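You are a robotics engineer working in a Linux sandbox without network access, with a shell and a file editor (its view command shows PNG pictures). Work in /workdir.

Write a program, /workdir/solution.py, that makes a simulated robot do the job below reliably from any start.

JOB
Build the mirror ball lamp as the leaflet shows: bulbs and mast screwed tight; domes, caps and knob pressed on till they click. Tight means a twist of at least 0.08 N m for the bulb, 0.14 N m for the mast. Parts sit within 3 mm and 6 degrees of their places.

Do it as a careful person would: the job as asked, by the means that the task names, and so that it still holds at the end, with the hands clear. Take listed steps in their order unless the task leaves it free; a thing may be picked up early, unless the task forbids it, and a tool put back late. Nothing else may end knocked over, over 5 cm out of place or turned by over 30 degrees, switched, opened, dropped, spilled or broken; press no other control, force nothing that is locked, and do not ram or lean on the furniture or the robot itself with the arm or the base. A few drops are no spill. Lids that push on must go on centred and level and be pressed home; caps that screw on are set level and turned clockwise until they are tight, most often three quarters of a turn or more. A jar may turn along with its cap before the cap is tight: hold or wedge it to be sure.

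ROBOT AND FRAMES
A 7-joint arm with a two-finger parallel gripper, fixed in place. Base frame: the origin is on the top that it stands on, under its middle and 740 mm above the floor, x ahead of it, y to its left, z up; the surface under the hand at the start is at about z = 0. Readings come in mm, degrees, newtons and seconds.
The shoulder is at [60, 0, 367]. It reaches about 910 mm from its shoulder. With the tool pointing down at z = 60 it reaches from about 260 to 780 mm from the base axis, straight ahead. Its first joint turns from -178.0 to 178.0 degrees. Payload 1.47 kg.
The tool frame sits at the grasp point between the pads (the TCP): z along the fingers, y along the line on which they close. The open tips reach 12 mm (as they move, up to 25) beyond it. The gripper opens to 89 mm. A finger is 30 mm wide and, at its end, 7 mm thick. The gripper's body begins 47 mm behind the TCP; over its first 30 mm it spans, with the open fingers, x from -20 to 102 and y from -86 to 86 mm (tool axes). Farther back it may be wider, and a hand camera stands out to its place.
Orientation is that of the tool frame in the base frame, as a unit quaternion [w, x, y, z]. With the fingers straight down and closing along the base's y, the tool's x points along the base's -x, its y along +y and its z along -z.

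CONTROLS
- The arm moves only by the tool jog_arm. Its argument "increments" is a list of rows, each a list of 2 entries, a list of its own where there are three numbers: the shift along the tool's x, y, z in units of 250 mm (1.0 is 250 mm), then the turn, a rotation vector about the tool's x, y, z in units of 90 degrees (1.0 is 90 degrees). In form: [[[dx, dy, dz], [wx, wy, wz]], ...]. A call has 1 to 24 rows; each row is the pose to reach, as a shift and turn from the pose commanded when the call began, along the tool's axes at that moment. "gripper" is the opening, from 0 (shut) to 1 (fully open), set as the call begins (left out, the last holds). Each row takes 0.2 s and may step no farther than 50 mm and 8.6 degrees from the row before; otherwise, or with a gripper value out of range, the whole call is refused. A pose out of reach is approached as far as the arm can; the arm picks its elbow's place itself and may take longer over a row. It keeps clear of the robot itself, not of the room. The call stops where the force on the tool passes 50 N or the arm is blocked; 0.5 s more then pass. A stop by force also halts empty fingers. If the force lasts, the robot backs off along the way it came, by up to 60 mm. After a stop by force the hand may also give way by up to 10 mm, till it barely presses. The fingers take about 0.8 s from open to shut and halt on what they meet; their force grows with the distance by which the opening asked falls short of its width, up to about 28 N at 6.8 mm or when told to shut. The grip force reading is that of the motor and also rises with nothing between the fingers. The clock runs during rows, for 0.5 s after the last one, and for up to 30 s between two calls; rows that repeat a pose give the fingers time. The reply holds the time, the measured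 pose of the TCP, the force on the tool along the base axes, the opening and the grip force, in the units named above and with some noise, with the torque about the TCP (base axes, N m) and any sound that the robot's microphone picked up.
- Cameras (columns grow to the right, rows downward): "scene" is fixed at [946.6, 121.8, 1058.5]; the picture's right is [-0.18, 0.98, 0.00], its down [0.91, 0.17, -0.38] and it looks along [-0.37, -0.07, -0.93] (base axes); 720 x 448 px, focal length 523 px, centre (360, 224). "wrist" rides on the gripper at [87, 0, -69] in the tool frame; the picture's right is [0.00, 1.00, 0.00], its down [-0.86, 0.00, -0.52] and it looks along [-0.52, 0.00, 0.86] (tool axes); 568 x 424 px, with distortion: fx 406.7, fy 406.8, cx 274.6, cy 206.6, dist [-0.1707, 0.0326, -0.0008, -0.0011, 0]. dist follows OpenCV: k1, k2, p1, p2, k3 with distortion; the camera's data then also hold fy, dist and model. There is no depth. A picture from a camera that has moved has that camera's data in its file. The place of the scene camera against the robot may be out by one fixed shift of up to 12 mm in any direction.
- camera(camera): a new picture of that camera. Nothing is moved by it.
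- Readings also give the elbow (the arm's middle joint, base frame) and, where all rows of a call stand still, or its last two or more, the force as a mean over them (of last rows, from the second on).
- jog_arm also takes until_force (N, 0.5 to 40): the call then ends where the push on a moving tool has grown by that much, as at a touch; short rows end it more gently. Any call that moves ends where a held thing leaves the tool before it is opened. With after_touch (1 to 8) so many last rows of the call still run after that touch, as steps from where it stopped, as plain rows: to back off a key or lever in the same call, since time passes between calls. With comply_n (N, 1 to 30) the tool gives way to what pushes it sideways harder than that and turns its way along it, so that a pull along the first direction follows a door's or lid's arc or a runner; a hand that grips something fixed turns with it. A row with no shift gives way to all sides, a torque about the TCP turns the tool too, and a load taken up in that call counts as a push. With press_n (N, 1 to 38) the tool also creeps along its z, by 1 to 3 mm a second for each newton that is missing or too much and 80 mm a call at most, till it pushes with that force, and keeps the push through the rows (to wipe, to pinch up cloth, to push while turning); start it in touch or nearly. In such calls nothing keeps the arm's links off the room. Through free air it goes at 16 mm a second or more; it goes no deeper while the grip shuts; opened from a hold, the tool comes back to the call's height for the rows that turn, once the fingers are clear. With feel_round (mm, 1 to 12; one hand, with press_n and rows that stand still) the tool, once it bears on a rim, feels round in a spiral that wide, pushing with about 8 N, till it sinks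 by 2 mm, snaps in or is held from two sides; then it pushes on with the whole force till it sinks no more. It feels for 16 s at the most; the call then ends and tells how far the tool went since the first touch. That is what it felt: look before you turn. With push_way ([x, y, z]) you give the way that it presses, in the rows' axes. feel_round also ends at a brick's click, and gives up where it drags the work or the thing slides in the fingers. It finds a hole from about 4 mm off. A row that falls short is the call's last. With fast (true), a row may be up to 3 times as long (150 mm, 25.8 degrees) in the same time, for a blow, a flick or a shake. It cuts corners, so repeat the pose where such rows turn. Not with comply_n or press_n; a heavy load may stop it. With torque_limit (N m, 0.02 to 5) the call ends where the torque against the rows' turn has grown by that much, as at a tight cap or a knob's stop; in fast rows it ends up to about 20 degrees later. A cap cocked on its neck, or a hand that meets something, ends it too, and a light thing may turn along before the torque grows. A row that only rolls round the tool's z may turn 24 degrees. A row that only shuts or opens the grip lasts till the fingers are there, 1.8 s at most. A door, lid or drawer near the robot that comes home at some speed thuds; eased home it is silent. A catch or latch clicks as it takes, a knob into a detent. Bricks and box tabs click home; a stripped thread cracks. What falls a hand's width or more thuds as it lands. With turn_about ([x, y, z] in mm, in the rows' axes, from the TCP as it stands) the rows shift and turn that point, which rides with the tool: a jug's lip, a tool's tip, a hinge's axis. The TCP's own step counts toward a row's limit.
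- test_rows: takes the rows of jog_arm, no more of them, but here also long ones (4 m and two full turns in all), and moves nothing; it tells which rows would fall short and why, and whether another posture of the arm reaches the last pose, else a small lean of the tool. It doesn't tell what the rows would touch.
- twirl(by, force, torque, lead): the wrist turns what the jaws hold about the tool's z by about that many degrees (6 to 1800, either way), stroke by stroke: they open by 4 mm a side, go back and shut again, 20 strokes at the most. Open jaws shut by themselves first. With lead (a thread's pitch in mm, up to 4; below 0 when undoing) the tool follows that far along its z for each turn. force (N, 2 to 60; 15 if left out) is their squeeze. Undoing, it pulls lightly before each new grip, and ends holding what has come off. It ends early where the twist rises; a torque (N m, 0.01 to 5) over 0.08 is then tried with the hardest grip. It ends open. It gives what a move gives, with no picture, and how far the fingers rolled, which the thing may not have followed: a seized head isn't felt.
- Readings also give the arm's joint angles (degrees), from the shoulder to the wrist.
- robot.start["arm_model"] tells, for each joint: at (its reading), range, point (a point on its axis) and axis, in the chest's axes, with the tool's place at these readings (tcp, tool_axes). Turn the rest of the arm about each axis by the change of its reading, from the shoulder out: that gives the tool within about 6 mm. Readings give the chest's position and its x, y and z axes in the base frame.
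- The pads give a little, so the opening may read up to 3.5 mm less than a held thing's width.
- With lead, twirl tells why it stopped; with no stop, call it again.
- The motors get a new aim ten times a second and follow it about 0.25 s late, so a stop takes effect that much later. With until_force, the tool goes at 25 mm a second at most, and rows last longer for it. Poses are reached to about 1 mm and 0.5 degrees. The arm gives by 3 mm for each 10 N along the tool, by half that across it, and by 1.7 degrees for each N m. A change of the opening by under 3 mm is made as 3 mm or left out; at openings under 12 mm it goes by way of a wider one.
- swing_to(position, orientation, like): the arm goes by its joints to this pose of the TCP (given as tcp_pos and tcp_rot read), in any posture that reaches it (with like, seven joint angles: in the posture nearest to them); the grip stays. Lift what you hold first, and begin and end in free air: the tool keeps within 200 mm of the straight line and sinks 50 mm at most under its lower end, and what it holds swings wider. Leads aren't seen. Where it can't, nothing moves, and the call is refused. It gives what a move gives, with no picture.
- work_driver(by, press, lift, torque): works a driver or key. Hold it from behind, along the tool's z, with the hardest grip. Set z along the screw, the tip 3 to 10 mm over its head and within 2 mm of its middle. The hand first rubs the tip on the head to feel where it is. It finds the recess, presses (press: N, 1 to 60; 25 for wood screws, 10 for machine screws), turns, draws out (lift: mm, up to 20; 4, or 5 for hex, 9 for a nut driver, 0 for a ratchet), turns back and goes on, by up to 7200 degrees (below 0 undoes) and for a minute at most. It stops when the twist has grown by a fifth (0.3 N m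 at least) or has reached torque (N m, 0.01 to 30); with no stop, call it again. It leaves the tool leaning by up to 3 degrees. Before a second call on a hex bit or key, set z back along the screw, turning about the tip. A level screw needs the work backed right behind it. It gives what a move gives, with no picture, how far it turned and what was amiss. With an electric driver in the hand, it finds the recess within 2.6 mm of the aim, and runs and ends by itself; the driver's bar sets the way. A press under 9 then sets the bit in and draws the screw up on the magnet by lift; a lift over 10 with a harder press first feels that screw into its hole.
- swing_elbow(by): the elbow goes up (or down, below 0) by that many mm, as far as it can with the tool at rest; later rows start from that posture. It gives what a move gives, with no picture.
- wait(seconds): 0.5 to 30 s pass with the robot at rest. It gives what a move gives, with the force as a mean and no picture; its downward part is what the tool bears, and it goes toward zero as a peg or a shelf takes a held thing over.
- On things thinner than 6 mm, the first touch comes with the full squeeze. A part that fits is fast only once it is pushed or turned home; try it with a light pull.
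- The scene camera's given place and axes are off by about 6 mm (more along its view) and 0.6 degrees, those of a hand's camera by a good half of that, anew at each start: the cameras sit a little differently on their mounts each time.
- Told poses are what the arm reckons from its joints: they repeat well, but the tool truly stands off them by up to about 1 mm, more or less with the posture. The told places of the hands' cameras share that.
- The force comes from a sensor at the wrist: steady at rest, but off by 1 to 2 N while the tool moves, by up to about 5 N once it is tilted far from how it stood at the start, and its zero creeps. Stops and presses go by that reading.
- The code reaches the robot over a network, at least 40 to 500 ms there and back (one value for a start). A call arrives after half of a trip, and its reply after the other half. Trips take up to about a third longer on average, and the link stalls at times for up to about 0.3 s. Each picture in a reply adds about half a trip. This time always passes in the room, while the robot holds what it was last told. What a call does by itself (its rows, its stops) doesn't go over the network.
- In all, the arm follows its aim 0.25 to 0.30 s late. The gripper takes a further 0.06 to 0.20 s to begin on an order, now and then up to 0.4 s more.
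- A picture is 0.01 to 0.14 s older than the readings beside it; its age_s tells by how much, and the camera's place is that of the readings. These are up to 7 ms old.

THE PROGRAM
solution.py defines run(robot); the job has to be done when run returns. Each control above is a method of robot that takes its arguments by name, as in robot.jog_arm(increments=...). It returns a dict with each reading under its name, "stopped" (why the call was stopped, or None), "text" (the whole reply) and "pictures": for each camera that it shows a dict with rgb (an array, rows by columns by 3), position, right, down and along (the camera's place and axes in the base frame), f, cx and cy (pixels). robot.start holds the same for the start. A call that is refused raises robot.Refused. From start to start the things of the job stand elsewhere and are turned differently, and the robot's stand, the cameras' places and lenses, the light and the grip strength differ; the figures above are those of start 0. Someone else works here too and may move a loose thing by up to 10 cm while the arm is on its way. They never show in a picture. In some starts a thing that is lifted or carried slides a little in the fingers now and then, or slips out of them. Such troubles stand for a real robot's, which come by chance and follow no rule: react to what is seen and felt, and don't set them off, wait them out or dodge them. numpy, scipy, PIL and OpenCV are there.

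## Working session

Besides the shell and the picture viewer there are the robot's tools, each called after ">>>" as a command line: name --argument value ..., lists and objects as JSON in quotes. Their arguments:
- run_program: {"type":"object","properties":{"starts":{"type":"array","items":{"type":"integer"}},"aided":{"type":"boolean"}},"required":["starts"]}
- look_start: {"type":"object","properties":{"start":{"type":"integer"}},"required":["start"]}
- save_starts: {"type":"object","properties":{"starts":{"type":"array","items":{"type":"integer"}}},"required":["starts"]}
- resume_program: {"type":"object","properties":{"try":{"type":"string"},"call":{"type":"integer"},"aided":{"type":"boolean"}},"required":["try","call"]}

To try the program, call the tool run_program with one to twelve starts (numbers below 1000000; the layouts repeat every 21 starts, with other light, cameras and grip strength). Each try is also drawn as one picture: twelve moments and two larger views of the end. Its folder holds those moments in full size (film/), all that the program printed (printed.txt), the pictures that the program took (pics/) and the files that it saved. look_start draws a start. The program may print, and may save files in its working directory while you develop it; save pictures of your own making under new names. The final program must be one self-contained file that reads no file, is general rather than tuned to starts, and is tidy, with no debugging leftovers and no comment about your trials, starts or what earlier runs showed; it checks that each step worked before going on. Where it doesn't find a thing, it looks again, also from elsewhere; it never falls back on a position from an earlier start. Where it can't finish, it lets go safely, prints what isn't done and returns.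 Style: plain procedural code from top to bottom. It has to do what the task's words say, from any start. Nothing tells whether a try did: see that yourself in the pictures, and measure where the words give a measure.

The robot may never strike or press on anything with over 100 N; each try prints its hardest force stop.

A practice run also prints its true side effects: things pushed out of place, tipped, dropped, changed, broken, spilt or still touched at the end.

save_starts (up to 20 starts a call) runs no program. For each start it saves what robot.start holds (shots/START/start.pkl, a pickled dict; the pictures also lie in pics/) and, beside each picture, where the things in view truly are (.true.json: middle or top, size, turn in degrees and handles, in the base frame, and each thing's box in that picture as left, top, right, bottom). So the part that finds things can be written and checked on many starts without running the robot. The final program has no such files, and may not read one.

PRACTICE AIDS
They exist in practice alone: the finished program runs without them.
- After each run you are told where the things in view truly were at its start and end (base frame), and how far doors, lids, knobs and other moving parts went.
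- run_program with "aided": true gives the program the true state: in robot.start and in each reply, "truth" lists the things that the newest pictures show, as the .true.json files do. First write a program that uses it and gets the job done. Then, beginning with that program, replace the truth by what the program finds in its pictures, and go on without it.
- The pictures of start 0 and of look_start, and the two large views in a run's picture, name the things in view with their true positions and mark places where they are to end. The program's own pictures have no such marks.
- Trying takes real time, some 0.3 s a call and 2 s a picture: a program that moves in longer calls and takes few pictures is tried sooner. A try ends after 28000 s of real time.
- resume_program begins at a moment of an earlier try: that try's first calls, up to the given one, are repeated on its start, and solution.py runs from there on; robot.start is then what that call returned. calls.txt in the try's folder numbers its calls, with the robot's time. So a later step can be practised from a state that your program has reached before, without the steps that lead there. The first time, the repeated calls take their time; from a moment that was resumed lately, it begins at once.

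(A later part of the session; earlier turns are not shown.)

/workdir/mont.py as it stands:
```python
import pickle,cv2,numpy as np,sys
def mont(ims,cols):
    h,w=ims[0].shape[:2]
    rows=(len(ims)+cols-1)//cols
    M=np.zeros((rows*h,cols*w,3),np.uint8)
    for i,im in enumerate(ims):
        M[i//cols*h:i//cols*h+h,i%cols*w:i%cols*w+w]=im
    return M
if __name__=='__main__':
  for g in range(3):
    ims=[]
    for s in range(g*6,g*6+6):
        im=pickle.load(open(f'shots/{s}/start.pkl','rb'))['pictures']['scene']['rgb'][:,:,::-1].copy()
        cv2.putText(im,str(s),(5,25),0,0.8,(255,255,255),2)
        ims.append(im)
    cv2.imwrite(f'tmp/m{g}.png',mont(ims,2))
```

View /workdir/tmp/m2.png

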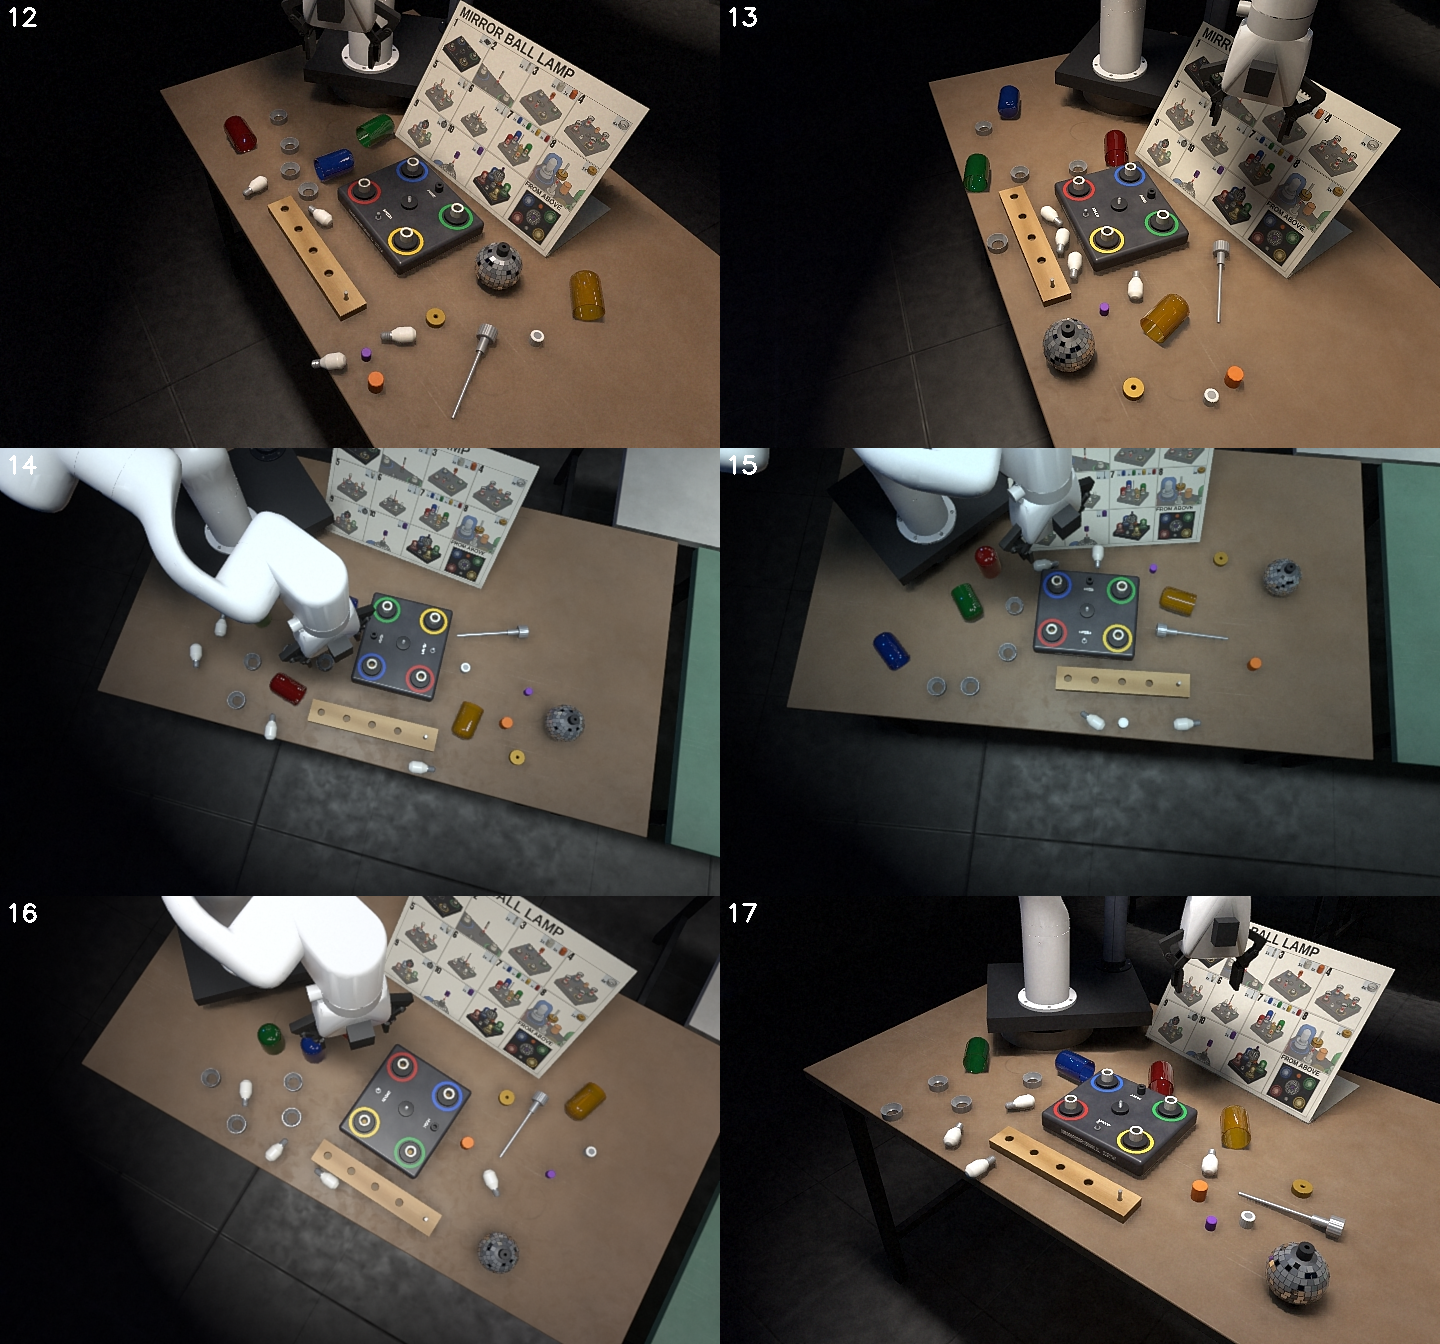

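```bash
cd /workdir; cat > lib0.py <<'E'
import time
import numpy as np
import cv2
from scipy.spatial.transform import Rotation as Rot

def unit(v):
    v = np.asarray(v, float)
    return v / np.linalg.norm(v)

def quat_to_mat(q):
    return Rot.from_quat([q[1], q[2], q[3], q[0]]).as_matrix()

def mat_to_quat(R):
    x, y, z, w = Rot.from_matrix(R).as_quat()
    return [float(w), float(x), float(y), float(z)]

def rot(axis, deg):
    return Rot.from_rotvec(unit(axis) * np.radians(deg)).as_matrix()

def frame_zx(z, x):
    z = unit(z); x = np.asarray(x, float); x = unit(x - z * (x @ z))
    return np.column_stack([x, np.cross(z, x), z])

def ray(pic, uv):
    uv = np.asarray(uv, float).reshape(-1, 1, 2)
    K = np.array([[pic['f'], 0, pic['cx']], [0, pic.get('fy', pic['f']), pic['cy']], [0, 0, 1.0]])
    n = cv2.undistortPoints(uv, K, np.asarray(pic.get('dist', np.zeros(5)), float)).reshape(-1, 2)
    return n[:, :1] * np.asarray(pic['right']) + n[:, 1:] * np.asarray(pic['down']) + np.asarray(pic['along'])

def on_plane(pic, uv, z):
    d = ray(pic, uv); o = np.asarray(pic['position'])
    return o + d * ((z - o[2]) / d[:, 2:3])

CAM_AT = np.array([87.0, 0, -69.0])
CAM_AX = np.column_stack([[0, 1, 0], unit([-0.8553, 0, -0.5181]), unit([-0.5181, 0, 0.8553])])
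def view_pose(target, along, down, dist):
    along = unit(along); down = np.asarray(down, float); down = unit(down - along * (down @ along))
    Rc = np.column_stack([np.cross(down, along), down, along])
    R = Rc @ CAM_AX.T
    return np.asarray(target) - along * dist - R @ CAM_AT, R
E
python3 -c "
from lib0 import *
import pickle
s=pickle.load(open('shots/8/start.pkl','rb'));p=s['pictures']['scene']
print(on_plane(p,[(328,536-448),(494,571-448)],0))
s=pickle.load(open('shots/0/start.pkl','rb'));p=s['pictures']['scene']
b=on_plane(p,[(440,105),(555,246)],0);print(b)
for z in (150,180,200,220,250): print(on_plane(p,[(675,152)],z), on_plane(p,[(675,152)],z)-b[1])
s=pickle.load(open('shots/12/start.pkl','rb'));p=s['pictures']['scene']
b=on_plane(p,[(396,137),(549,256),(611,211)],0);print(b)
for z in (150,180,200,220,250): print(on_plane(p,[(649,109)],z), on_plane(p,[(649,109)],z)-b[1])
"

```

```text
[[225.64864855 211.57593518   0.        ]
 [532.46478929 508.59194729   0.        ]]
[[179.92223462 174.39434689   0.        ]
 [493.17360499 463.17150343   0.        ]]
[[313.16317534 640.29249213 150.        ]] [[-180.01042965  177.1209887   150.        ]]
[[334.08018661 623.17111099 180.        ]] [[-159.09341838  159.99960756  180.        ]]
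[[348.02486079 611.7568569  200.        ]] [[-145.1487442   148.58535347  200.        ]]
[[361.96953497 600.34260281 220.        ]] [[-131.20407002  137.17109938  220.        ]]
[[382.88654624 583.22122167 250.        ]] [[-110.28705875  120.04971824  250.        ]]
[[1.83532030e+02 9.23599982e+01 0.00000000e+00]
 [4.32683358e+02 4.32185816e+02 0.00000000e+00]
 [2.90150587e+02 5.43753805e+02 1.13686838e-13]]
[[155.17257752 567.97841287 150.        ]] [[-277.51078017  135.79259638  150.        ]]
[[197.58015493 554.79700049 180.        ]] [[-235.10320275  122.611184    180.        ]]
[[225.85187321 546.00939223 200.        ]] [[-206.83148448  113.82357574  200.        ]]
[[254.12359148 537.22178397 220.        ]] [[-178.5597662   105.03596749  220.        ]]
[[296.5311689  524.04037159 250.        ]] [[-136.15218879   91.8545551   250.        ]]
```

```bash
cd /workdir; cat lib0.py > solution.py; cat >> solution.py <<'E'

def run(robot):
    print([a for a in dir(robot) if not a.startswith('_')])
    A = np.array([180, 174, 0.]); B = np.array([493, 463, 0.])
    u = unit(B - A); back = np.array([-u[1], u[0], 0]); up = unit(back * 205 + np.array([0, 0, 200.]))
    n = np.cross(u, up)
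    r = robot.jog_arm(increments=[[[0, 0, -0.2], [0, 0, 0]]])
    print(r['text'], r.keys(), list(r['pictures']))
    for (a, b, d) in [(215, 150, 400), (60, 220, 200), (165, 220, 200), (270, 220, 200), (375, 220, 200), (375, 130, 200), (270, 130, 200), (165, 130, 200), (60, 130, 200), (60, 50, 210), (165, 50, 210), (270, 50, 210), (375, 50, 210)]:
        p, R = view_pose(A + u * a + up * b, -n, up, d)
        try:
            r = robot.swing_to(position=list(p), orientation=mat_to_quat(R))
            print(a, b, r['text'])
            r = robot.camera(camera='wrist')
        except robot.Refused as e:
            print('refused', a, b, e)
    print(r['text'], r.keys())
E
```

```text
(no output)
```

>>> run_program --starts '[0]' --aided true

```text
start 0: the program ran to its end; ended at 28 s after 27 calls; force stops 0; side effects: none; picture: runs/004_start0/film.png
truly, at the start (base frame, mm): lamp base middle [518.0, 152.0, 33.0], turned 48.0 degrees; reflector middle [420.0, -124.0, 8.0], turned 40.0 degrees; reflector middle [485.0, -183.0, 8.0], turned -52.0 degrees; reflector middle [348.0, 199.0, 8.0], turned 41.0 degrees; reflector middle [338.0, -225.0, 8.0], turned -22.0 degrees; fuse middle [679.0, 96.0, 21.0], turned 45.0 degrees; collar middle [701.0, 190.0, 7.0], turned 160.0 degrees; mirror ball middle [683.0, 315.0, 45.0], turned 44.0 degrees; bulb middle [605.0, -78.0, 13.0], turned 2.0 degrees; red dome middle [425.0, 295.0, 25.0], turned 68.0 degrees; bulb middle [292.0, -31.0, 13.0], turned 145.0 degrees; yellow dome middle [548.0, 495.0, 25.0], turned -127.0 degrees; bulb middle [700.0, 18.0, 13.0], turned -50.0 degrees; green dome middle [385.0, -2.0, 25.0], turned -13.0 degrees; bulb middle [559.0, -121.0, 13.0], turned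 -57.0 degrees; blue dome middle [264.0, -165.0, 25.0], turned 68.0 degrees
truly, at the end (base frame, mm): lamp base middle [518.0, 152.0, 33.0], turned 48.0 degrees; reflector middle [420.0, -124.0, 8.0], turned 40.0 degrees; reflector middle [485.0, -183.0, 8.0], turned -52.0 degrees; reflector middle [348.0, 199.0, 8.0], turned 41.0 degrees; reflector middle [338.0, -225.0, 8.0], turned -22.0 degrees; collar middle [701.0, 190.0, 7.0], turned 160.0 degrees; mirror ball middle [683.0, 315.0, 45.0], turned 44.0 degrees; bulb middle [605.0, -78.0, 13.0], turned 2.0 degrees; red dome middle [425.0, 295.0, 25.0], turned 68.0 degrees; bulb middle [292.0, -31.0, 13.0], turned 145.0 degrees; yellow dome middle [548.0, 495.0, 25.0], turned -127.0 degrees; bulb middle [700.0, 18.0, 13.0], turned -50.0 degrees; green dome middle [385.0, -2.0, 25.0], turned -13.0 degrees; bulb middle [559.0, -121.0, 13.0], turned -57.0 degrees; blue dome middle [264.0, -165.0, 25.0], turned 68.0 degrees; fuse cap middle [850.0, 269.0, 14.0], turned -22.0 degrees

ft_torque: [-0.04, -0.01, -0.03]
width: 88.9
grasp_force: 0.2
joint angles: [55.5, 14.2, -5.2, 125.0, 21.8, 41.1, 81.0]
elbow: [133.2, 98.1, 638.1]
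chest position: [-0.0, -0.0, 367.0]
chest axes: [[1.0, 0.0, 0.0], [0.0, 1.0, 0.0], [0.0, 0.0, 1.0]]
165 130 clock: 17.6
tcp_pos: [264.7, 325.8, 186.5]
tcp_rot: [-0.047, 0.911, -0.397, -0.103]
ft_force: [0.2, 0.3, -0.2]
ft_torque: [-0.06, 0.05, -0.02]
width: 88.9
grasp_force: 0.0
joint angles: [56.8, -2.8, -3.6, 147.2, 22.3, 35.1, 82.2]
elbow: [82.8, 30.0, 662.0]
chest position: [-0.0, -0.0, 367.0]
chest axes: [[1.0, 0.0, 0.0], [0.0, 1.0, 0.0], [0.0, 0.0, 1.0]]
60 130 clock: 19.5
tcp_pos: [187.3, 253.7, 186.4]
tcp_rot: [-0.046, 0.91, -0.398, -0.104]
ft_force: [0.2, 0.0, -0.2]
ft_torque: [-0.03, 0.05, -0.02]
width: 88.9
grasp_force: 0.1
joint angles: [40.2, -24.7, 19.0, 166.3, 33.8, 38.7, 78.2]
elbow: [-9.9, -37.0, 654.0]
chest position: [-0.0, -0.0, 367.0]
chest axes: [[1.0, 0.0, 0.0], [0.0, 1.0, 0.0], [0.0, 0.0, 1.0]]
60 50 clock: 21.1
tcp_pos: [232.0, 207.2, 137.8]
tcp_rot: [-0.046, 0.91, -0.398, -0.107]
ft_force: [-0.1, 0.2, -0.2]
ft_torque: [-0.07, 0.0, -0.01]
width: 88.9
grasp_force: 0.0
joint angles: [35.3, -13.1, 11.1, 168.0, 34.8, 28.7, 62.0]
elbow: [41.0, -1.0, 664.0]
chest position: [-0.0, -0.0, 367.0]
chest axes: [[1.0, 0.0, 0.0], [0.0, 1.0, 0.0], [0.0, 0.0, 1.0]]
165 50 clock: 22.9
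tcp_pos: [308.5, 278.4, 137.4]
tcp_rot: [-0.046, 0.91, -0.398, -0.106]
ft_force: [0.0, 0.1, 0.0]
ft_torque: [-0.05, 0.01, -0.02]
width: 88.9
grasp_force: 0.1
joint angles: [32.6, 5.0, 11.5, 148.2, 25.9, 29.2, 68.2]
elbow: [118.9, 49.8, 654.0]
chest position: [-0.0, -0.0, 367.0]
chest axes: [[1.0, 0.0, 0.0], [0.0, 1.0, 0.0], [0.0, 0.0, 1.0]]
270 50 clock: 25.4
tcp_pos: [385.1, 349.0, 137.9]
tcp_rot: [-0.046, 0.91, -0.398, -0.106]
ft_force: [0.0, -0.2, 0.1]
ft_torque: [-0.01, -0.01, -0.02]
width: 88.9
grasp_force: 0.1
joint angles: [39.4, 19.8, 3.7, 126.6, 21.0, 35.5, 72.7]
elbow: [172.0, 97.1, 624.8]
chest position: [-0.0, -0.0, 367.0]
chest axes: [[1.0, 0.0, 0.0], [0.0, 1.0, 0.0], [0.0, 0.0, 1.0]]
375 50 clock: 27.1
tcp_pos: [462.2, 420.3, 137.2]
tcp_rot: [-0.045, 0.91, -0.398, -0.106]
ft_force: [0.0, 0.0, -0.1]
ft_torque: [-0.02, -0.01, -0.02]
width: 88.9
grasp_force: 0.0
joint angles: [40.4, 35.7, 2.2, 100.3, 16.9, 45.5, 77.3]
elbow: [221.1, 139.9, 573.9]
chest position: [-0.0, -0.0, 367.0]
chest axes: [[1.0, 0.0, 0.0], [0.0, 1.0, 0.0], [0.0, 0.0, 1.0]]
taken dict_keys(['stopped', 'text', 'taken', 'truth', 'pictures'])
```

```bash
cd /workdir; ls -R runs/004_start0 | head -80; head -40 runs/004_start0/printed.txt; head -20 runs/004_start0/calls.txt
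```

```text
runs/004_start0:
calls.txt
film
film.png
pics
printed.txt
solution.py

runs/004_start0/film:
00_0s.png
01_0s.png
02_6s.png
03_6s.png
04_11s.png
05_11s.png
06_18s.png
07_18s.png
08_23s.png
09_23s.png
10_28s.png
11_28s.png

runs/004_start0/pics:
000_scene.json
000_scene.png
000_wrist.json
000_wrist.png
003_wrist.json
003_wrist.png
006_wrist.json
006_wrist.png
008_wrist.json
008_wrist.png
010_wrist.json
010_wrist.png
013_wrist.json
013_wrist.png
015_wrist.json
015_wrist.png
017_wrist.json
017_wrist.png
020_wrist.json
020_wrist.png
022_wrist.json
022_wrist.png
024_wrist.json
024_wrist.png
027_wrist.json
027_wrist.png
029_wrist.json
029_wrist.png
031_wrist.json
031_wrist.png
['Refused', 'start']
clock: 0.9
tcp_pos: [454.2, -89.6, 361.8]
tcp_rot: [0.001, 0.001, 1.0, 0.0]
ft_force: [0.4, -0.1, 0.1]
ft_torque: [0.0, 0.06, 0.0]
width: 88.9
grasp_force: 0.2
joint angles: [-101.0, -52.1, 64.1, 122.0, 45.3, 88.0, 128.7]
elbow: [148.0, 203.8, 564.9]
joints allow a turn about the tool's z of: [60.0, -340.0]
chest position: [-0.0, -0.0, 367.0]
chest axes: [[1.0, 0.0, 0.0], [0.0, 1.0, 0.0], [0.0, 0.0, 1.0]] dict_keys(['stopped', 'text', 'clock', 'tcp_pos', 'tcp_rot', 'ft_force', 'ft_torque', 'width', 'grasp_force', 'joint angles', 'elbow', "joints allow a turn about the tool's z of", 'chest position', 'chest axes', 'truth', 'pictures']) []
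215 150 clock: 3.2
tcp_pos: [386.1, 267.7, 343.3]
tcp_rot: [-0.044, 0.91, -0.398, -0.105]
ft_force: [0.1, -0.1, -0.2]
ft_torque: [0.0, 0.03, -0.01]
width: 88.9
grasp_force: 0.1
joint angles: [-27.8, -14.7, 55.8, 122.3, 26.0, 72.0, 64.5]
elbow: [40.0, 60.0, 658.0]
chest position: [-0.0, -0.0, 367.0]
chest axes: [[1.0, 0.0001, 0.0], [-0.0001, 1.0, 0.0], [0.0, 0.0, 1.0]]
60 220 clock: 5.8
tcp_pos: [144.5, 301.3, 250.0]
tcp_rot: [-0.045, 0.91, -0.4, -0.102]
ft_force: [2.0, -0.5, 1.7]
ft_torque: [0.03, -0.06, -0.12]
width: 88.9
grasp_force: 0.2
joint angles: [33.4, -34.8, 34.2, 157.7, 39.0, 54.1, 86.9]
elbow: [-65.9, -48.0, 631.8]
chest position: [-0.0, -0.0, 367.0]
chest axes: [[1.0, 0.0, 0.0], [0.0, 1.0, 0.0], [0.0, 0.0, 1.0]]
165 220 clock: 7.7
tcp_pos: [221.6, 373.2, 249.4]
tcp_rot: [-0.046, 0.91, -0.399, -0.104]
ft_force: [-0.4, 0.1, -0.2]
ft_torque: [-0.03, -0.06, -0.03]
1 0.9 s jog_arm
2 3.2 s swing_to
3 3.5 s camera
4 5.8 s swing_to
5 6.1 s camera
6 7.7 s swing_to
7 7.9 s camera
8 9.3 s swing_to
9 9.6 s camera
10 11.2 s swing_to
11 11.5 s camera
12 13.4 s swing_to
13 13.6 s camera
14 16.0 s swing_to
15 16.2 s camera
16 17.6 s swing_to
17 18.0 s camera
18 19.5 s swing_to
19 19.7 s camera
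20 21.1 s swing_to
```

View /workdir/runs/004_start0/film.png

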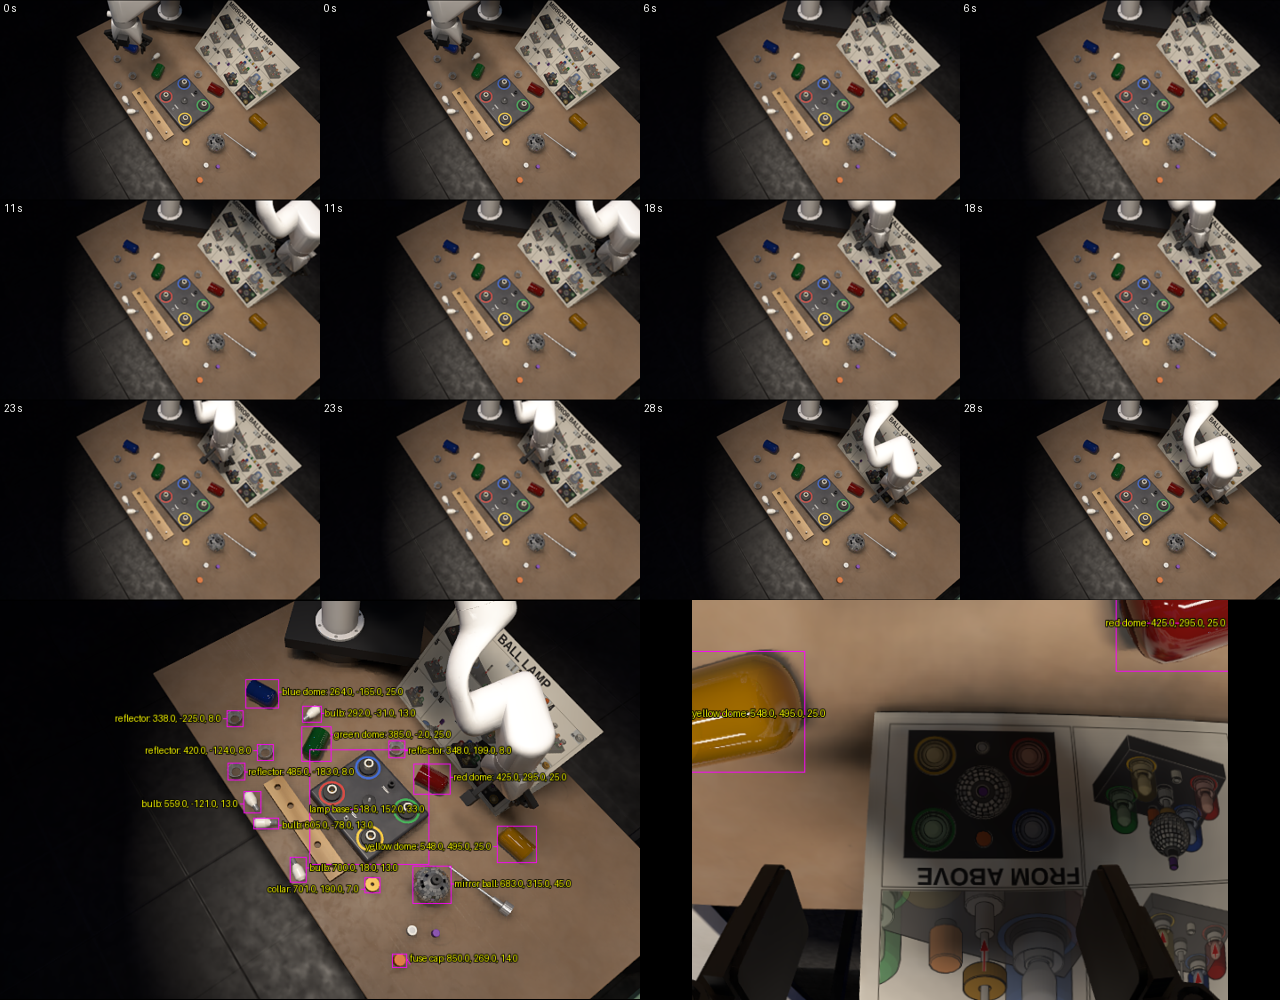

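```bash
cd /workdir; python3 -c "
import cv2,glob,numpy as np
from mont import mont
fs=sorted(glob.glob('runs/004_start0/pics/*_wrist.png'))[1:]
ims=[cv2.resize(cv2.rotate(cv2.imread(f),cv2.ROTATE_180),None,fx=1.5,fy=1.5,interpolation=cv2.INTER_CUBIC) for f in fs]
ims=[np.clip(i*(200/np.percentile(i,90)),0,255).astype(np.uint8) for i in ims]
cv2.imwrite('tmp/l0.png',cv2.resize(ims[0],None,fx=1.4,fy=1.4))
cv2.imwrite('tmp/l1.png',mont(ims[1:5],2))
cv2.imwrite('tmp/l2.png',mont(ims[5:9][::-1],2))
cv2.imwrite('tmp/l3.png',mont(ims[9:13],2))
"
```

```text
(no output)
```

View /workdir/tmp/l1.png

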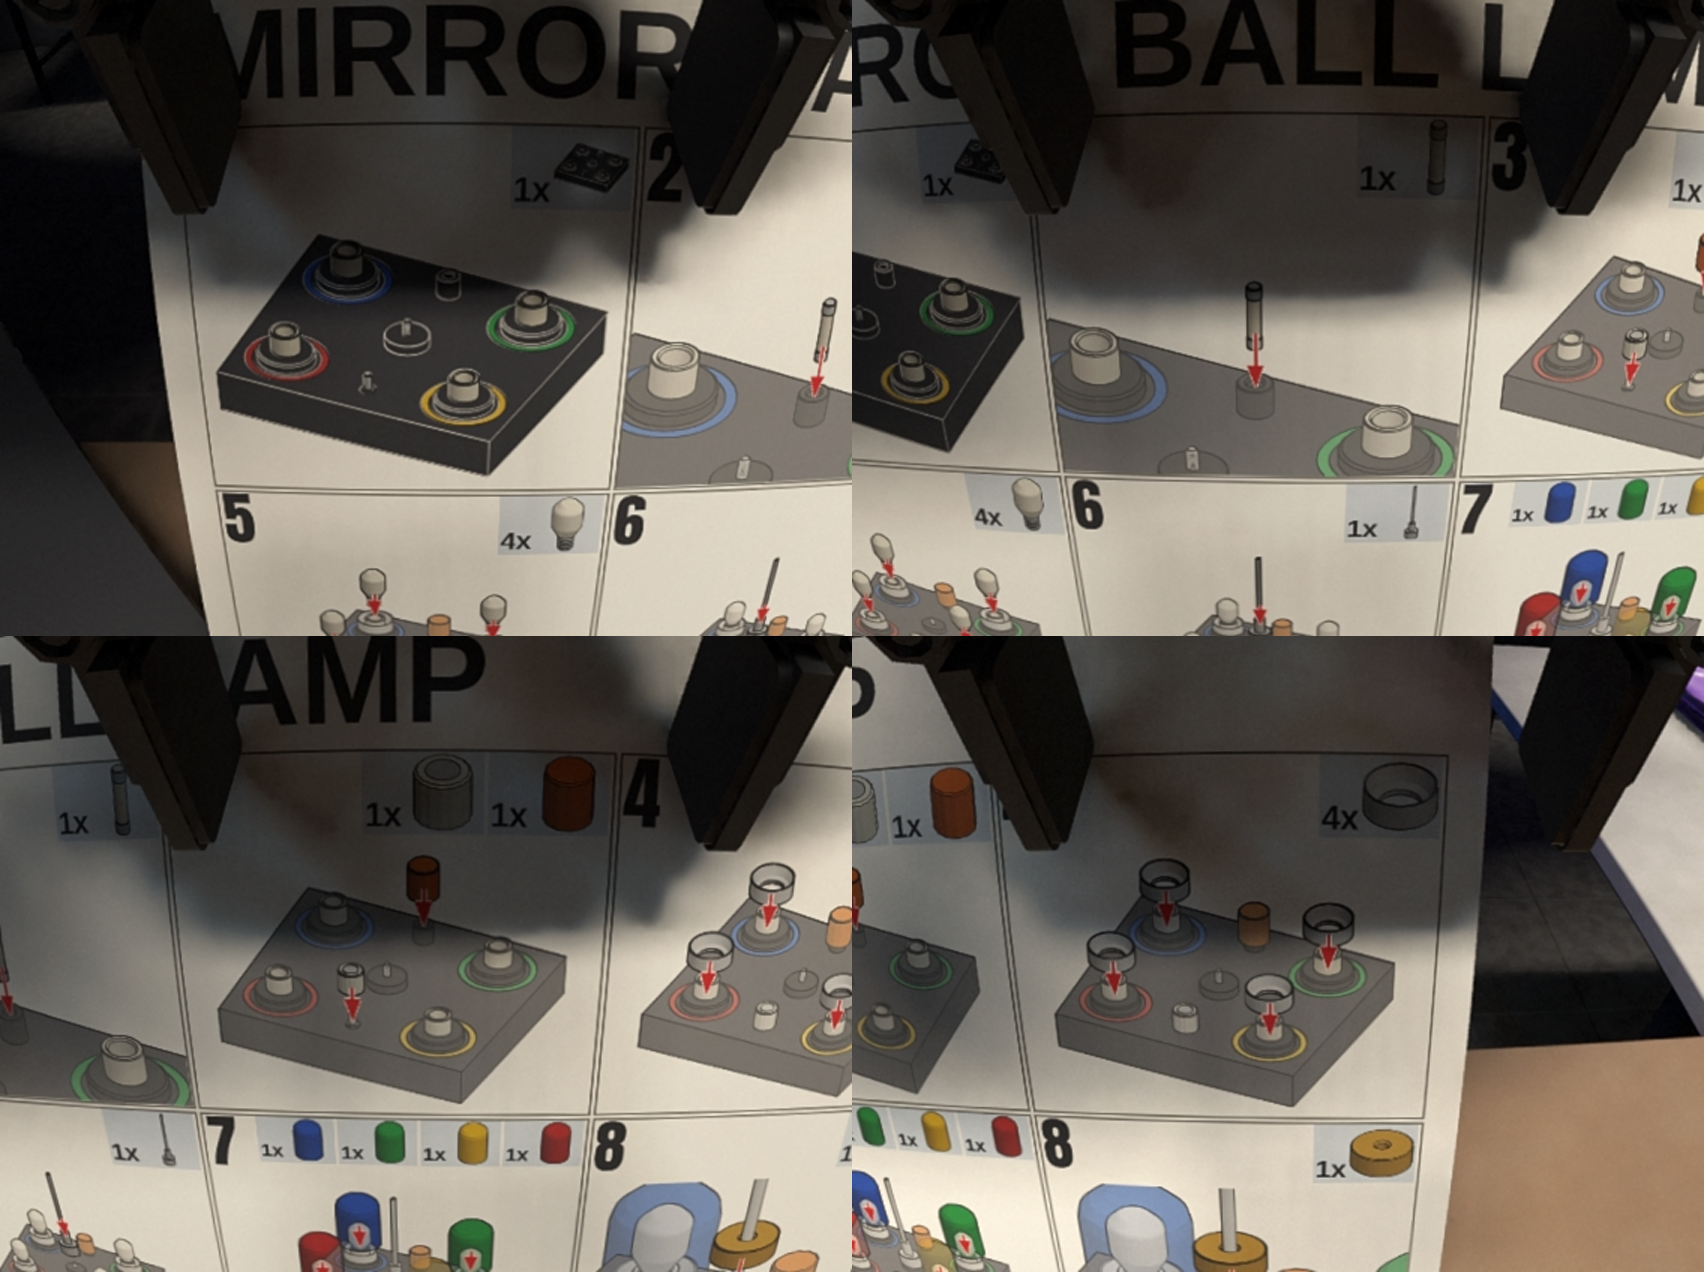

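View /workdir/tmp/l2.png

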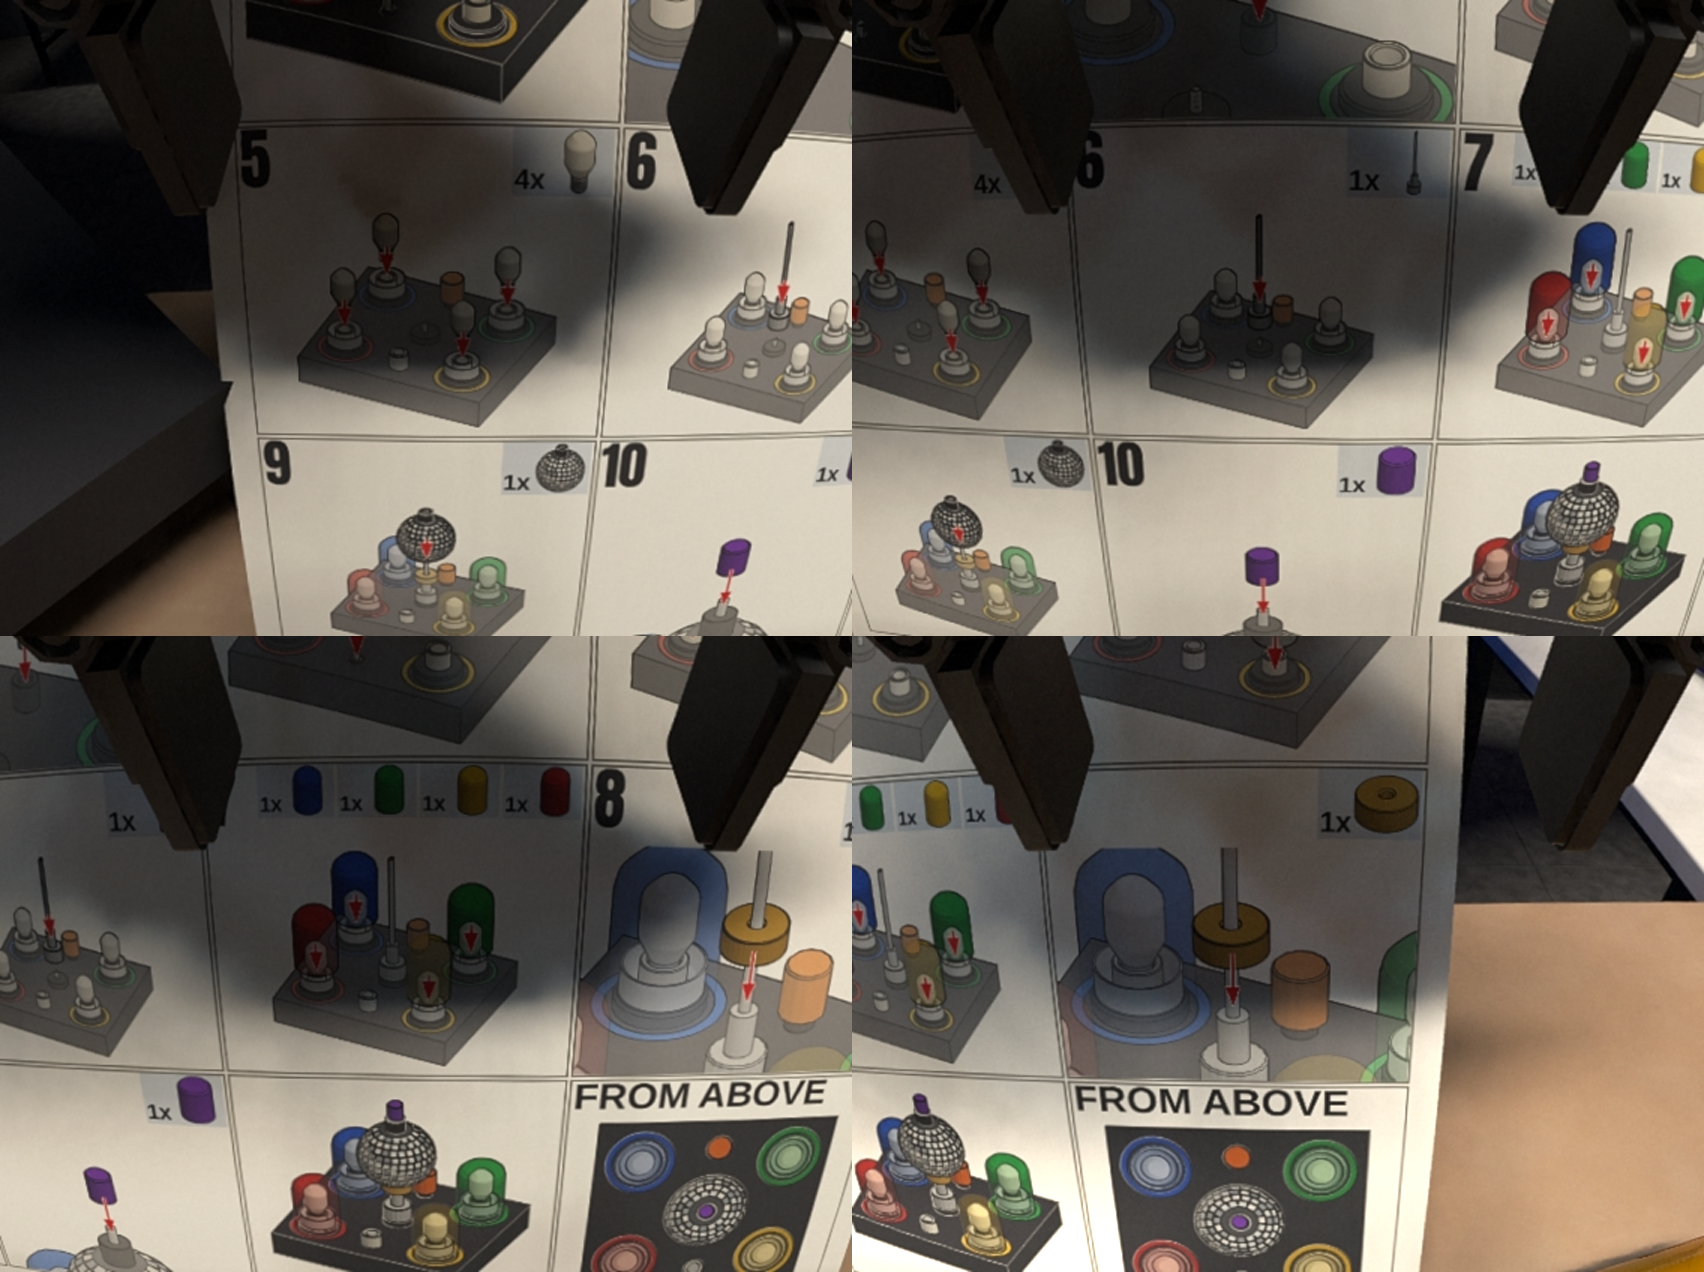

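View /workdir/tmp/l3.png

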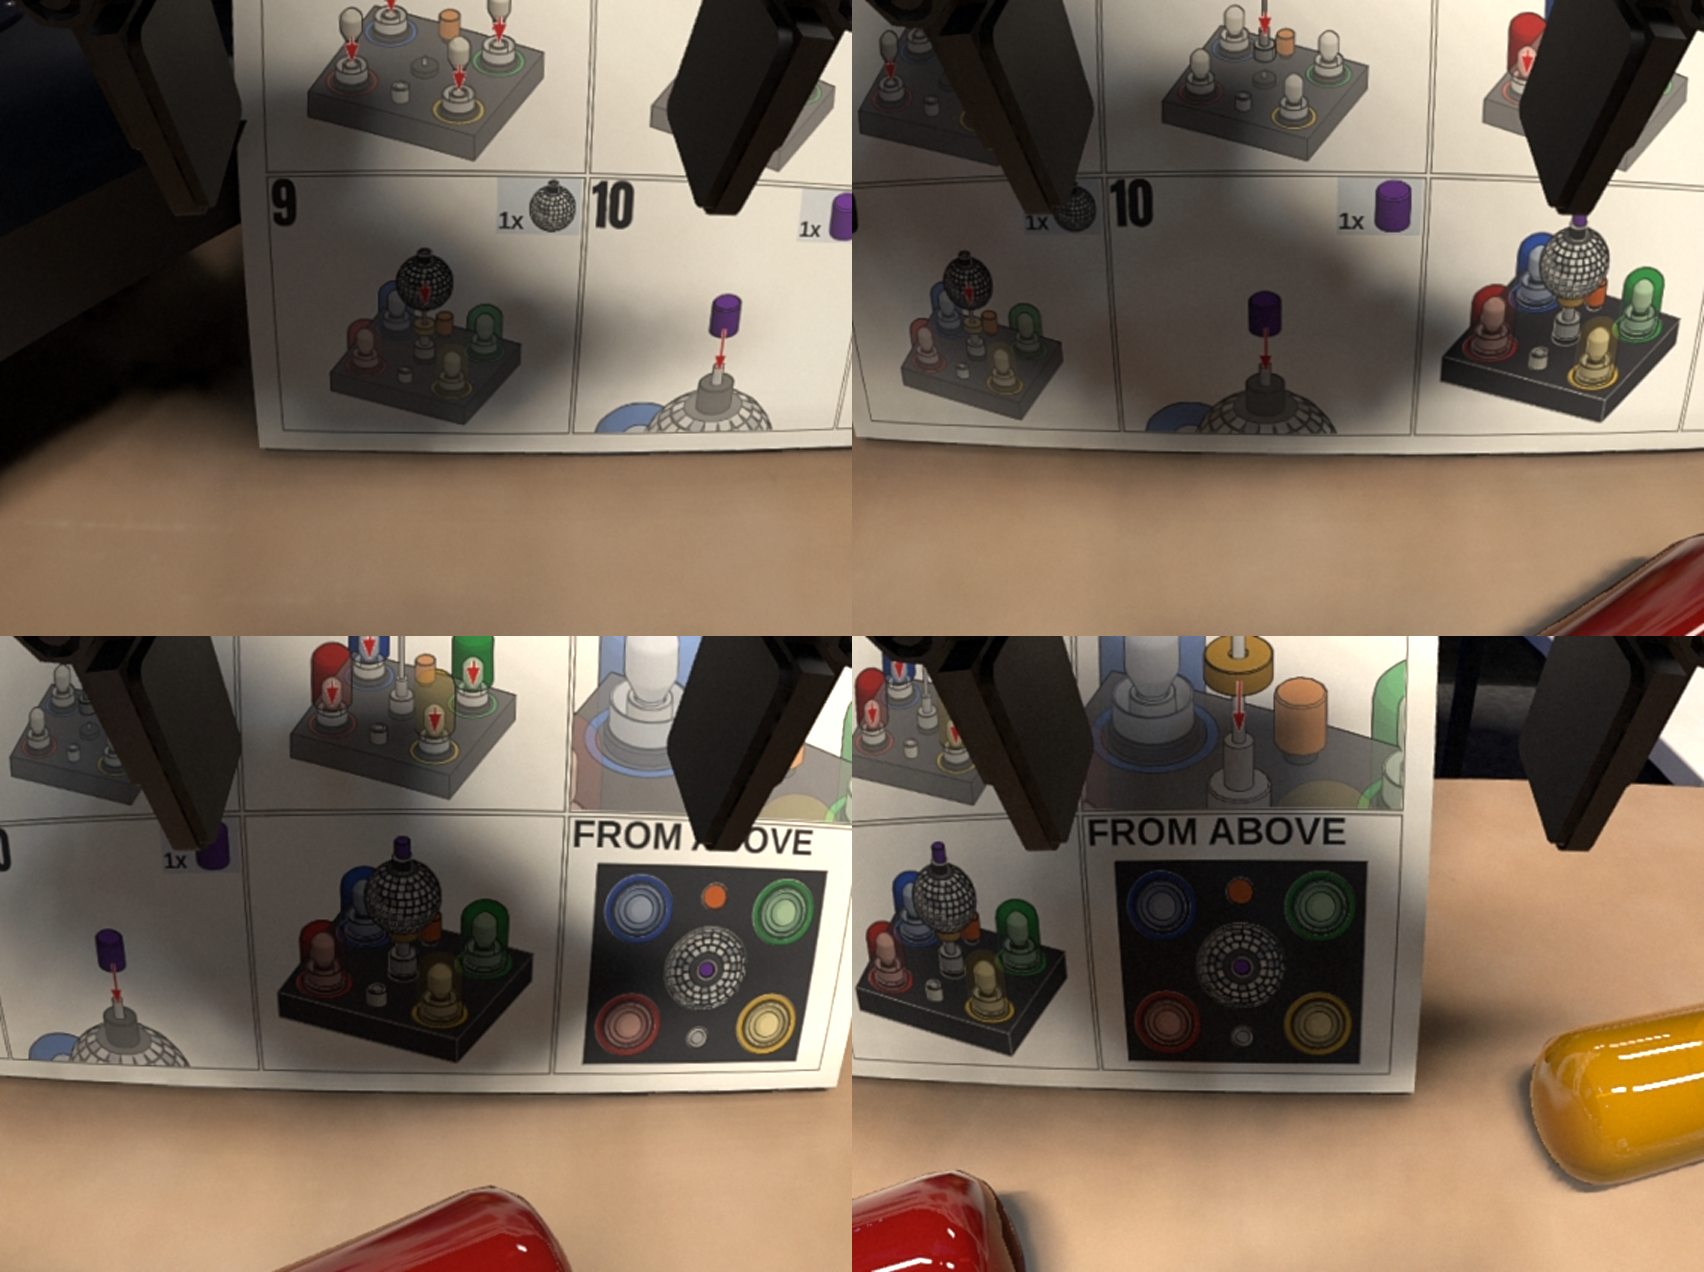

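```bash
cd /workdir
cat lib0.py > solution.py; cat >> solution.py <<'E'
import json
def run(robot):
    log = []
    def look(t, yaw, tilt, d, name):
        h = np.array([np.cos(np.radians(yaw)), np.sin(np.radians(yaw)), 0])
        along = h * np.sin(np.radians(tilt)) - np.array([0, 0, 1.]) * np.cos(np.radians(tilt))
        p, R = view_pose(t, along, h if tilt < 80 else [0, 0, 1], d)
        try:
            r = robot.swing_to(position=list(p), orientation=mat_to_quat(R))
            c = robot.camera(camera='wrist')
            print(name, yaw, tilt, d, p.round(1), r['tcp_pos'], r['joint angles'], r['stopped'])
            pic = c['pictures']['wrist']
            log.append(dict(name=name, pic=pic, r={k: v for k, v in r.items() if k != 'pictures'}, truth=c.get('truth')))
        except robot.Refused as e:
            print('refused', name, yaw, e)
    B = np.array([518, 152, 40.])
    for yaw in (16, 106, 196, 286):
        look(B, yaw, 31, 330, 'base')
    for yaw in (286, 196, 106, 48):
        look(B, yaw, 45, 230, 'base')
    look(B, 196, 0, 300, 'base')
    sc = robot.start['pictures']['scene']
    P = lambda u, v, z: on_plane(sc, [(u, v)], z)[0]
    for name, t, d in [('fuse', np.array([679, 96, 21.]), 170), ('collar', np.array([701, 190, 7.]), 190), ('ball', np.array([683, 315, 45.]), 220), ('mast', P(540, 325, 8), 230), ('caps', P(470, 380, 10), 200)]:
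        az = np.degrees(np.arctan2(t[1], t[0]))
        look(t, az + 180, 0, d, name)
        look(t, az + 10, 31, d, name)
        look(t, az - 20, 50, d, name)
    for name, t, d in [('bulb', np.array([605, -78, 13.]), 170), ('refl', np.array([420, -124, 8.]), 170), ('dome', np.array([385, -2, 25.]), 200)]:
        az = np.degrees(np.arctan2(t[1], t[0]))
        look(t, az + 180, 0, d, name)
        look(t, az + 90, 31, d, name)
        look(t, az + 180, 50, d, name)
    import pickle
    pickle.dump(log, open('log.pkl', 'wb'))
E
```

```text
(no output)
```

>>> run_program --starts '[0]' --aided true

```text
start 0: the program ran to its end; ended at 115 s after 65 calls; force stops 0; side effects: none; picture: runs/005_start0/film.png
truly, at the start (base frame, mm): lamp base middle [518.0, 152.0, 33.0], turned 48.0 degrees; reflector middle [420.0, -124.0, 8.0], turned 40.0 degrees; reflector middle [485.0, -183.0, 8.0], turned -52.0 degrees; reflector middle [348.0, 199.0, 8.0], turned 41.0 degrees; reflector middle [338.0, -225.0, 8.0], turned -22.0 degrees; fuse middle [679.0, 96.0, 21.0], turned 45.0 degrees; collar middle [701.0, 190.0, 7.0], turned 160.0 degrees; mirror ball middle [683.0, 315.0, 45.0], turned 44.0 degrees; bulb middle [605.0, -78.0, 13.0], turned 2.0 degrees; red dome middle [425.0, 295.0, 25.0], turned 68.0 degrees; bulb middle [292.0, -31.0, 13.0], turned 145.0 degrees; yellow dome middle [548.0, 495.0, 25.0], turned -127.0 degrees; bulb middle [700.0, 18.0, 13.0], turned -50.0 degrees; green dome middle [385.0, -2.0, 25.0], turned -13.0 degrees; bulb middle [559.0, -121.0, 13.0], turned -57.0 degrees; blue dome middle [264.0, -165.0, 25.0], turned 68.0 degrees
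truly, at the end (base frame, mm): lamp base middle [506.0, 134.0, 33.0], turned 42.0 degrees; reflector middle [420.0, -124.0, 8.0], turned 40.0 degrees; reflector middle [485.0, -183.0, 8.0], turned -52.0 degrees; reflector middle [348.0, 199.0, 8.0], turned 41.0 degrees; reflector middle [338.0, -225.0, 8.0], turned -22.0 degrees; collar middle [701.0, 190.0, 7.0], turned 160.0 degrees; mirror ball middle [678.0, 269.0, 45.0], turned -9.0 degrees; bulb middle [605.0, -78.0, 13.0], turned 2.0 degrees; red dome middle [425.0, 295.0, 25.0], turned 68.0 degrees; bulb middle [292.0, -31.0, 13.0], turned 145.0 degrees; yellow dome middle [548.0, 495.0, 25.0], turned -127.0 degrees; bulb middle [700.0, 18.0, 13.0], turned -50.0 degrees; green dome middle [385.0, -2.0, 25.0], turned -13.0 degrees; bulb middle [559.0, -121.0, 13.0], turned -57.0 degrees; blue dome middle [264.0, -165.0, 25.0], turned 68.0 degrees; fuse cap middle [850.0, 269.0, 14.0], turned -22.0 degrees
663.7 179.9  92.9] [663.9, 179.8, 93.6] [46.7, 47.4, -26.0, 104.9, 88.2, 9.4, -67.2] None
collar 25.165172498276767 31 190 [690.9 185.3 100.6] [690.7, 185.5, 101.1] [51.6, 73.1, -62.3, 71.4, 63.8, 71.0, 143.7] None
collar -4.834827501723231 50 190 [660.2 193.5  91.8] [660.2, 193.7, 91.3] [70.9, 69.3, -62.0, 98.8, 77.4, 42.8, 163.1] None
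ball 204.75917926006667 0 220 [647.9 298.8 160.9] [648.4, 298.8, 161.2] [29.8, 35.5, -2.9, 110.9, 0.3, 2.4, 2.8] None
ball 34.75917926006669 31 220 [661.2 299.9 164.3] [661.4, 300.1, 164.4] [37.9, 52.1, -18.2, 68.5, 16.1, 61.8, 164.0] None
ball 4.759179260066688 50 220 [619.3 309.7 149.1] [619.2, 309.5, 148.8] [0.9, 42.4, 34.1, 100.0, -53.5, 35.8, -118.2] None
mast 213.11608594450595 0 230 [640.  417.5 133.9] [640.4, 418.0, 134.4] [50.5, 48.9, -14.6, 92.7, 33.6, 10.1, -21.1] None
mast 43.11608594450595 31 230 [649.2 416.9 135.8] [649.3, 416.6, 135.6] [45.0, 77.5, -38.2, 30.0, 37.8, 78.8, 163.2] None
mast 13.116085944505947 50 230 [602.7 422.3 118.5] [603.1, 421.9, 118.5] [37.3, 47.6, 2.2, 88.4, -20.6, 28.4, -137.7] None
caps 201.14014634121853 0 200 [768.7 297.2 105.9] [769.4, 297.0, 105.4] [43.5, 65.7, -28.6, 71.1, 52.5, 21.9, -28.7] None
refused caps 31.140146341218518 it found no way there; nothing moved
caps 1.140146341218518 50 200 [756.2 310.2 101.3] [756.2, 309.6, 100.6] [24.2, 65.9, 2.3, 57.7, -14.8, 39.8, -146.4] None
bulb 172.65363058181876 0 170 [566.7 -73.1  78.9] [566.7, -73.5, 78.8] [-23.7, 35.3, 20.4, 139.2, 23.4, -26.6, -26.9] None
bulb 82.65363058181876 31 170 [604.9 -78.8  89.4] [605.0, -78.9, 89.9] [12.4, 38.6, -21.8, 108.2, 22.0, 37.2, 74.7] None
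bulb 172.65363058181876 50 170 [630.4 -81.3  85. ] [630.8, -81.5, 84.7] [-24.8, 57.6, 25.4, 73.5, -21.8, 73.2, 10.8] None
refl 163.55139187296018 0 170 [ 382.9 -113.1   73.9] [382.5, -112.8, 73.3] [-103.1, 38.8, 61.8, 156.6, -148.4, 28.6, 109.0] None
refl 73.55139187296018 31 170 [ 419.8 -124.8   84.4] [419.9, -124.9, 84.3] [-90.4, 40.3, 64.1, 141.2, -66.1, 39.8, 133.7] None
refl 163.55139187296018 50 170 [ 444.6 -131.3   80. ] [445.1, -131.9, 79.9] [-63.7, 39.3, 45.9, 121.8, -35.1, 55.3, 23.1] None
dome 179.7023622642765 0 200 [346.3  -1.8 120.9] [346.3, -1.2, 120.6] [61.7, -30.9, -89.1, 170.0, -141.8, 22.7, 105.9] None
dome 89.7023622642765 31 200 [384.9 -18.3 127.1] [385.1, -18.1, 127.6] [81.0, -40.7, -93.1, 153.1, -64.4, 46.1, 132.6] None
dome 179.7023622642765 50 200 [433.6  -2.3 116.3] [434.6, -2.6, 115.8] [-27.9, 20.3, 27.2, 131.2, -11.9, 50.1, 8.9] None
```

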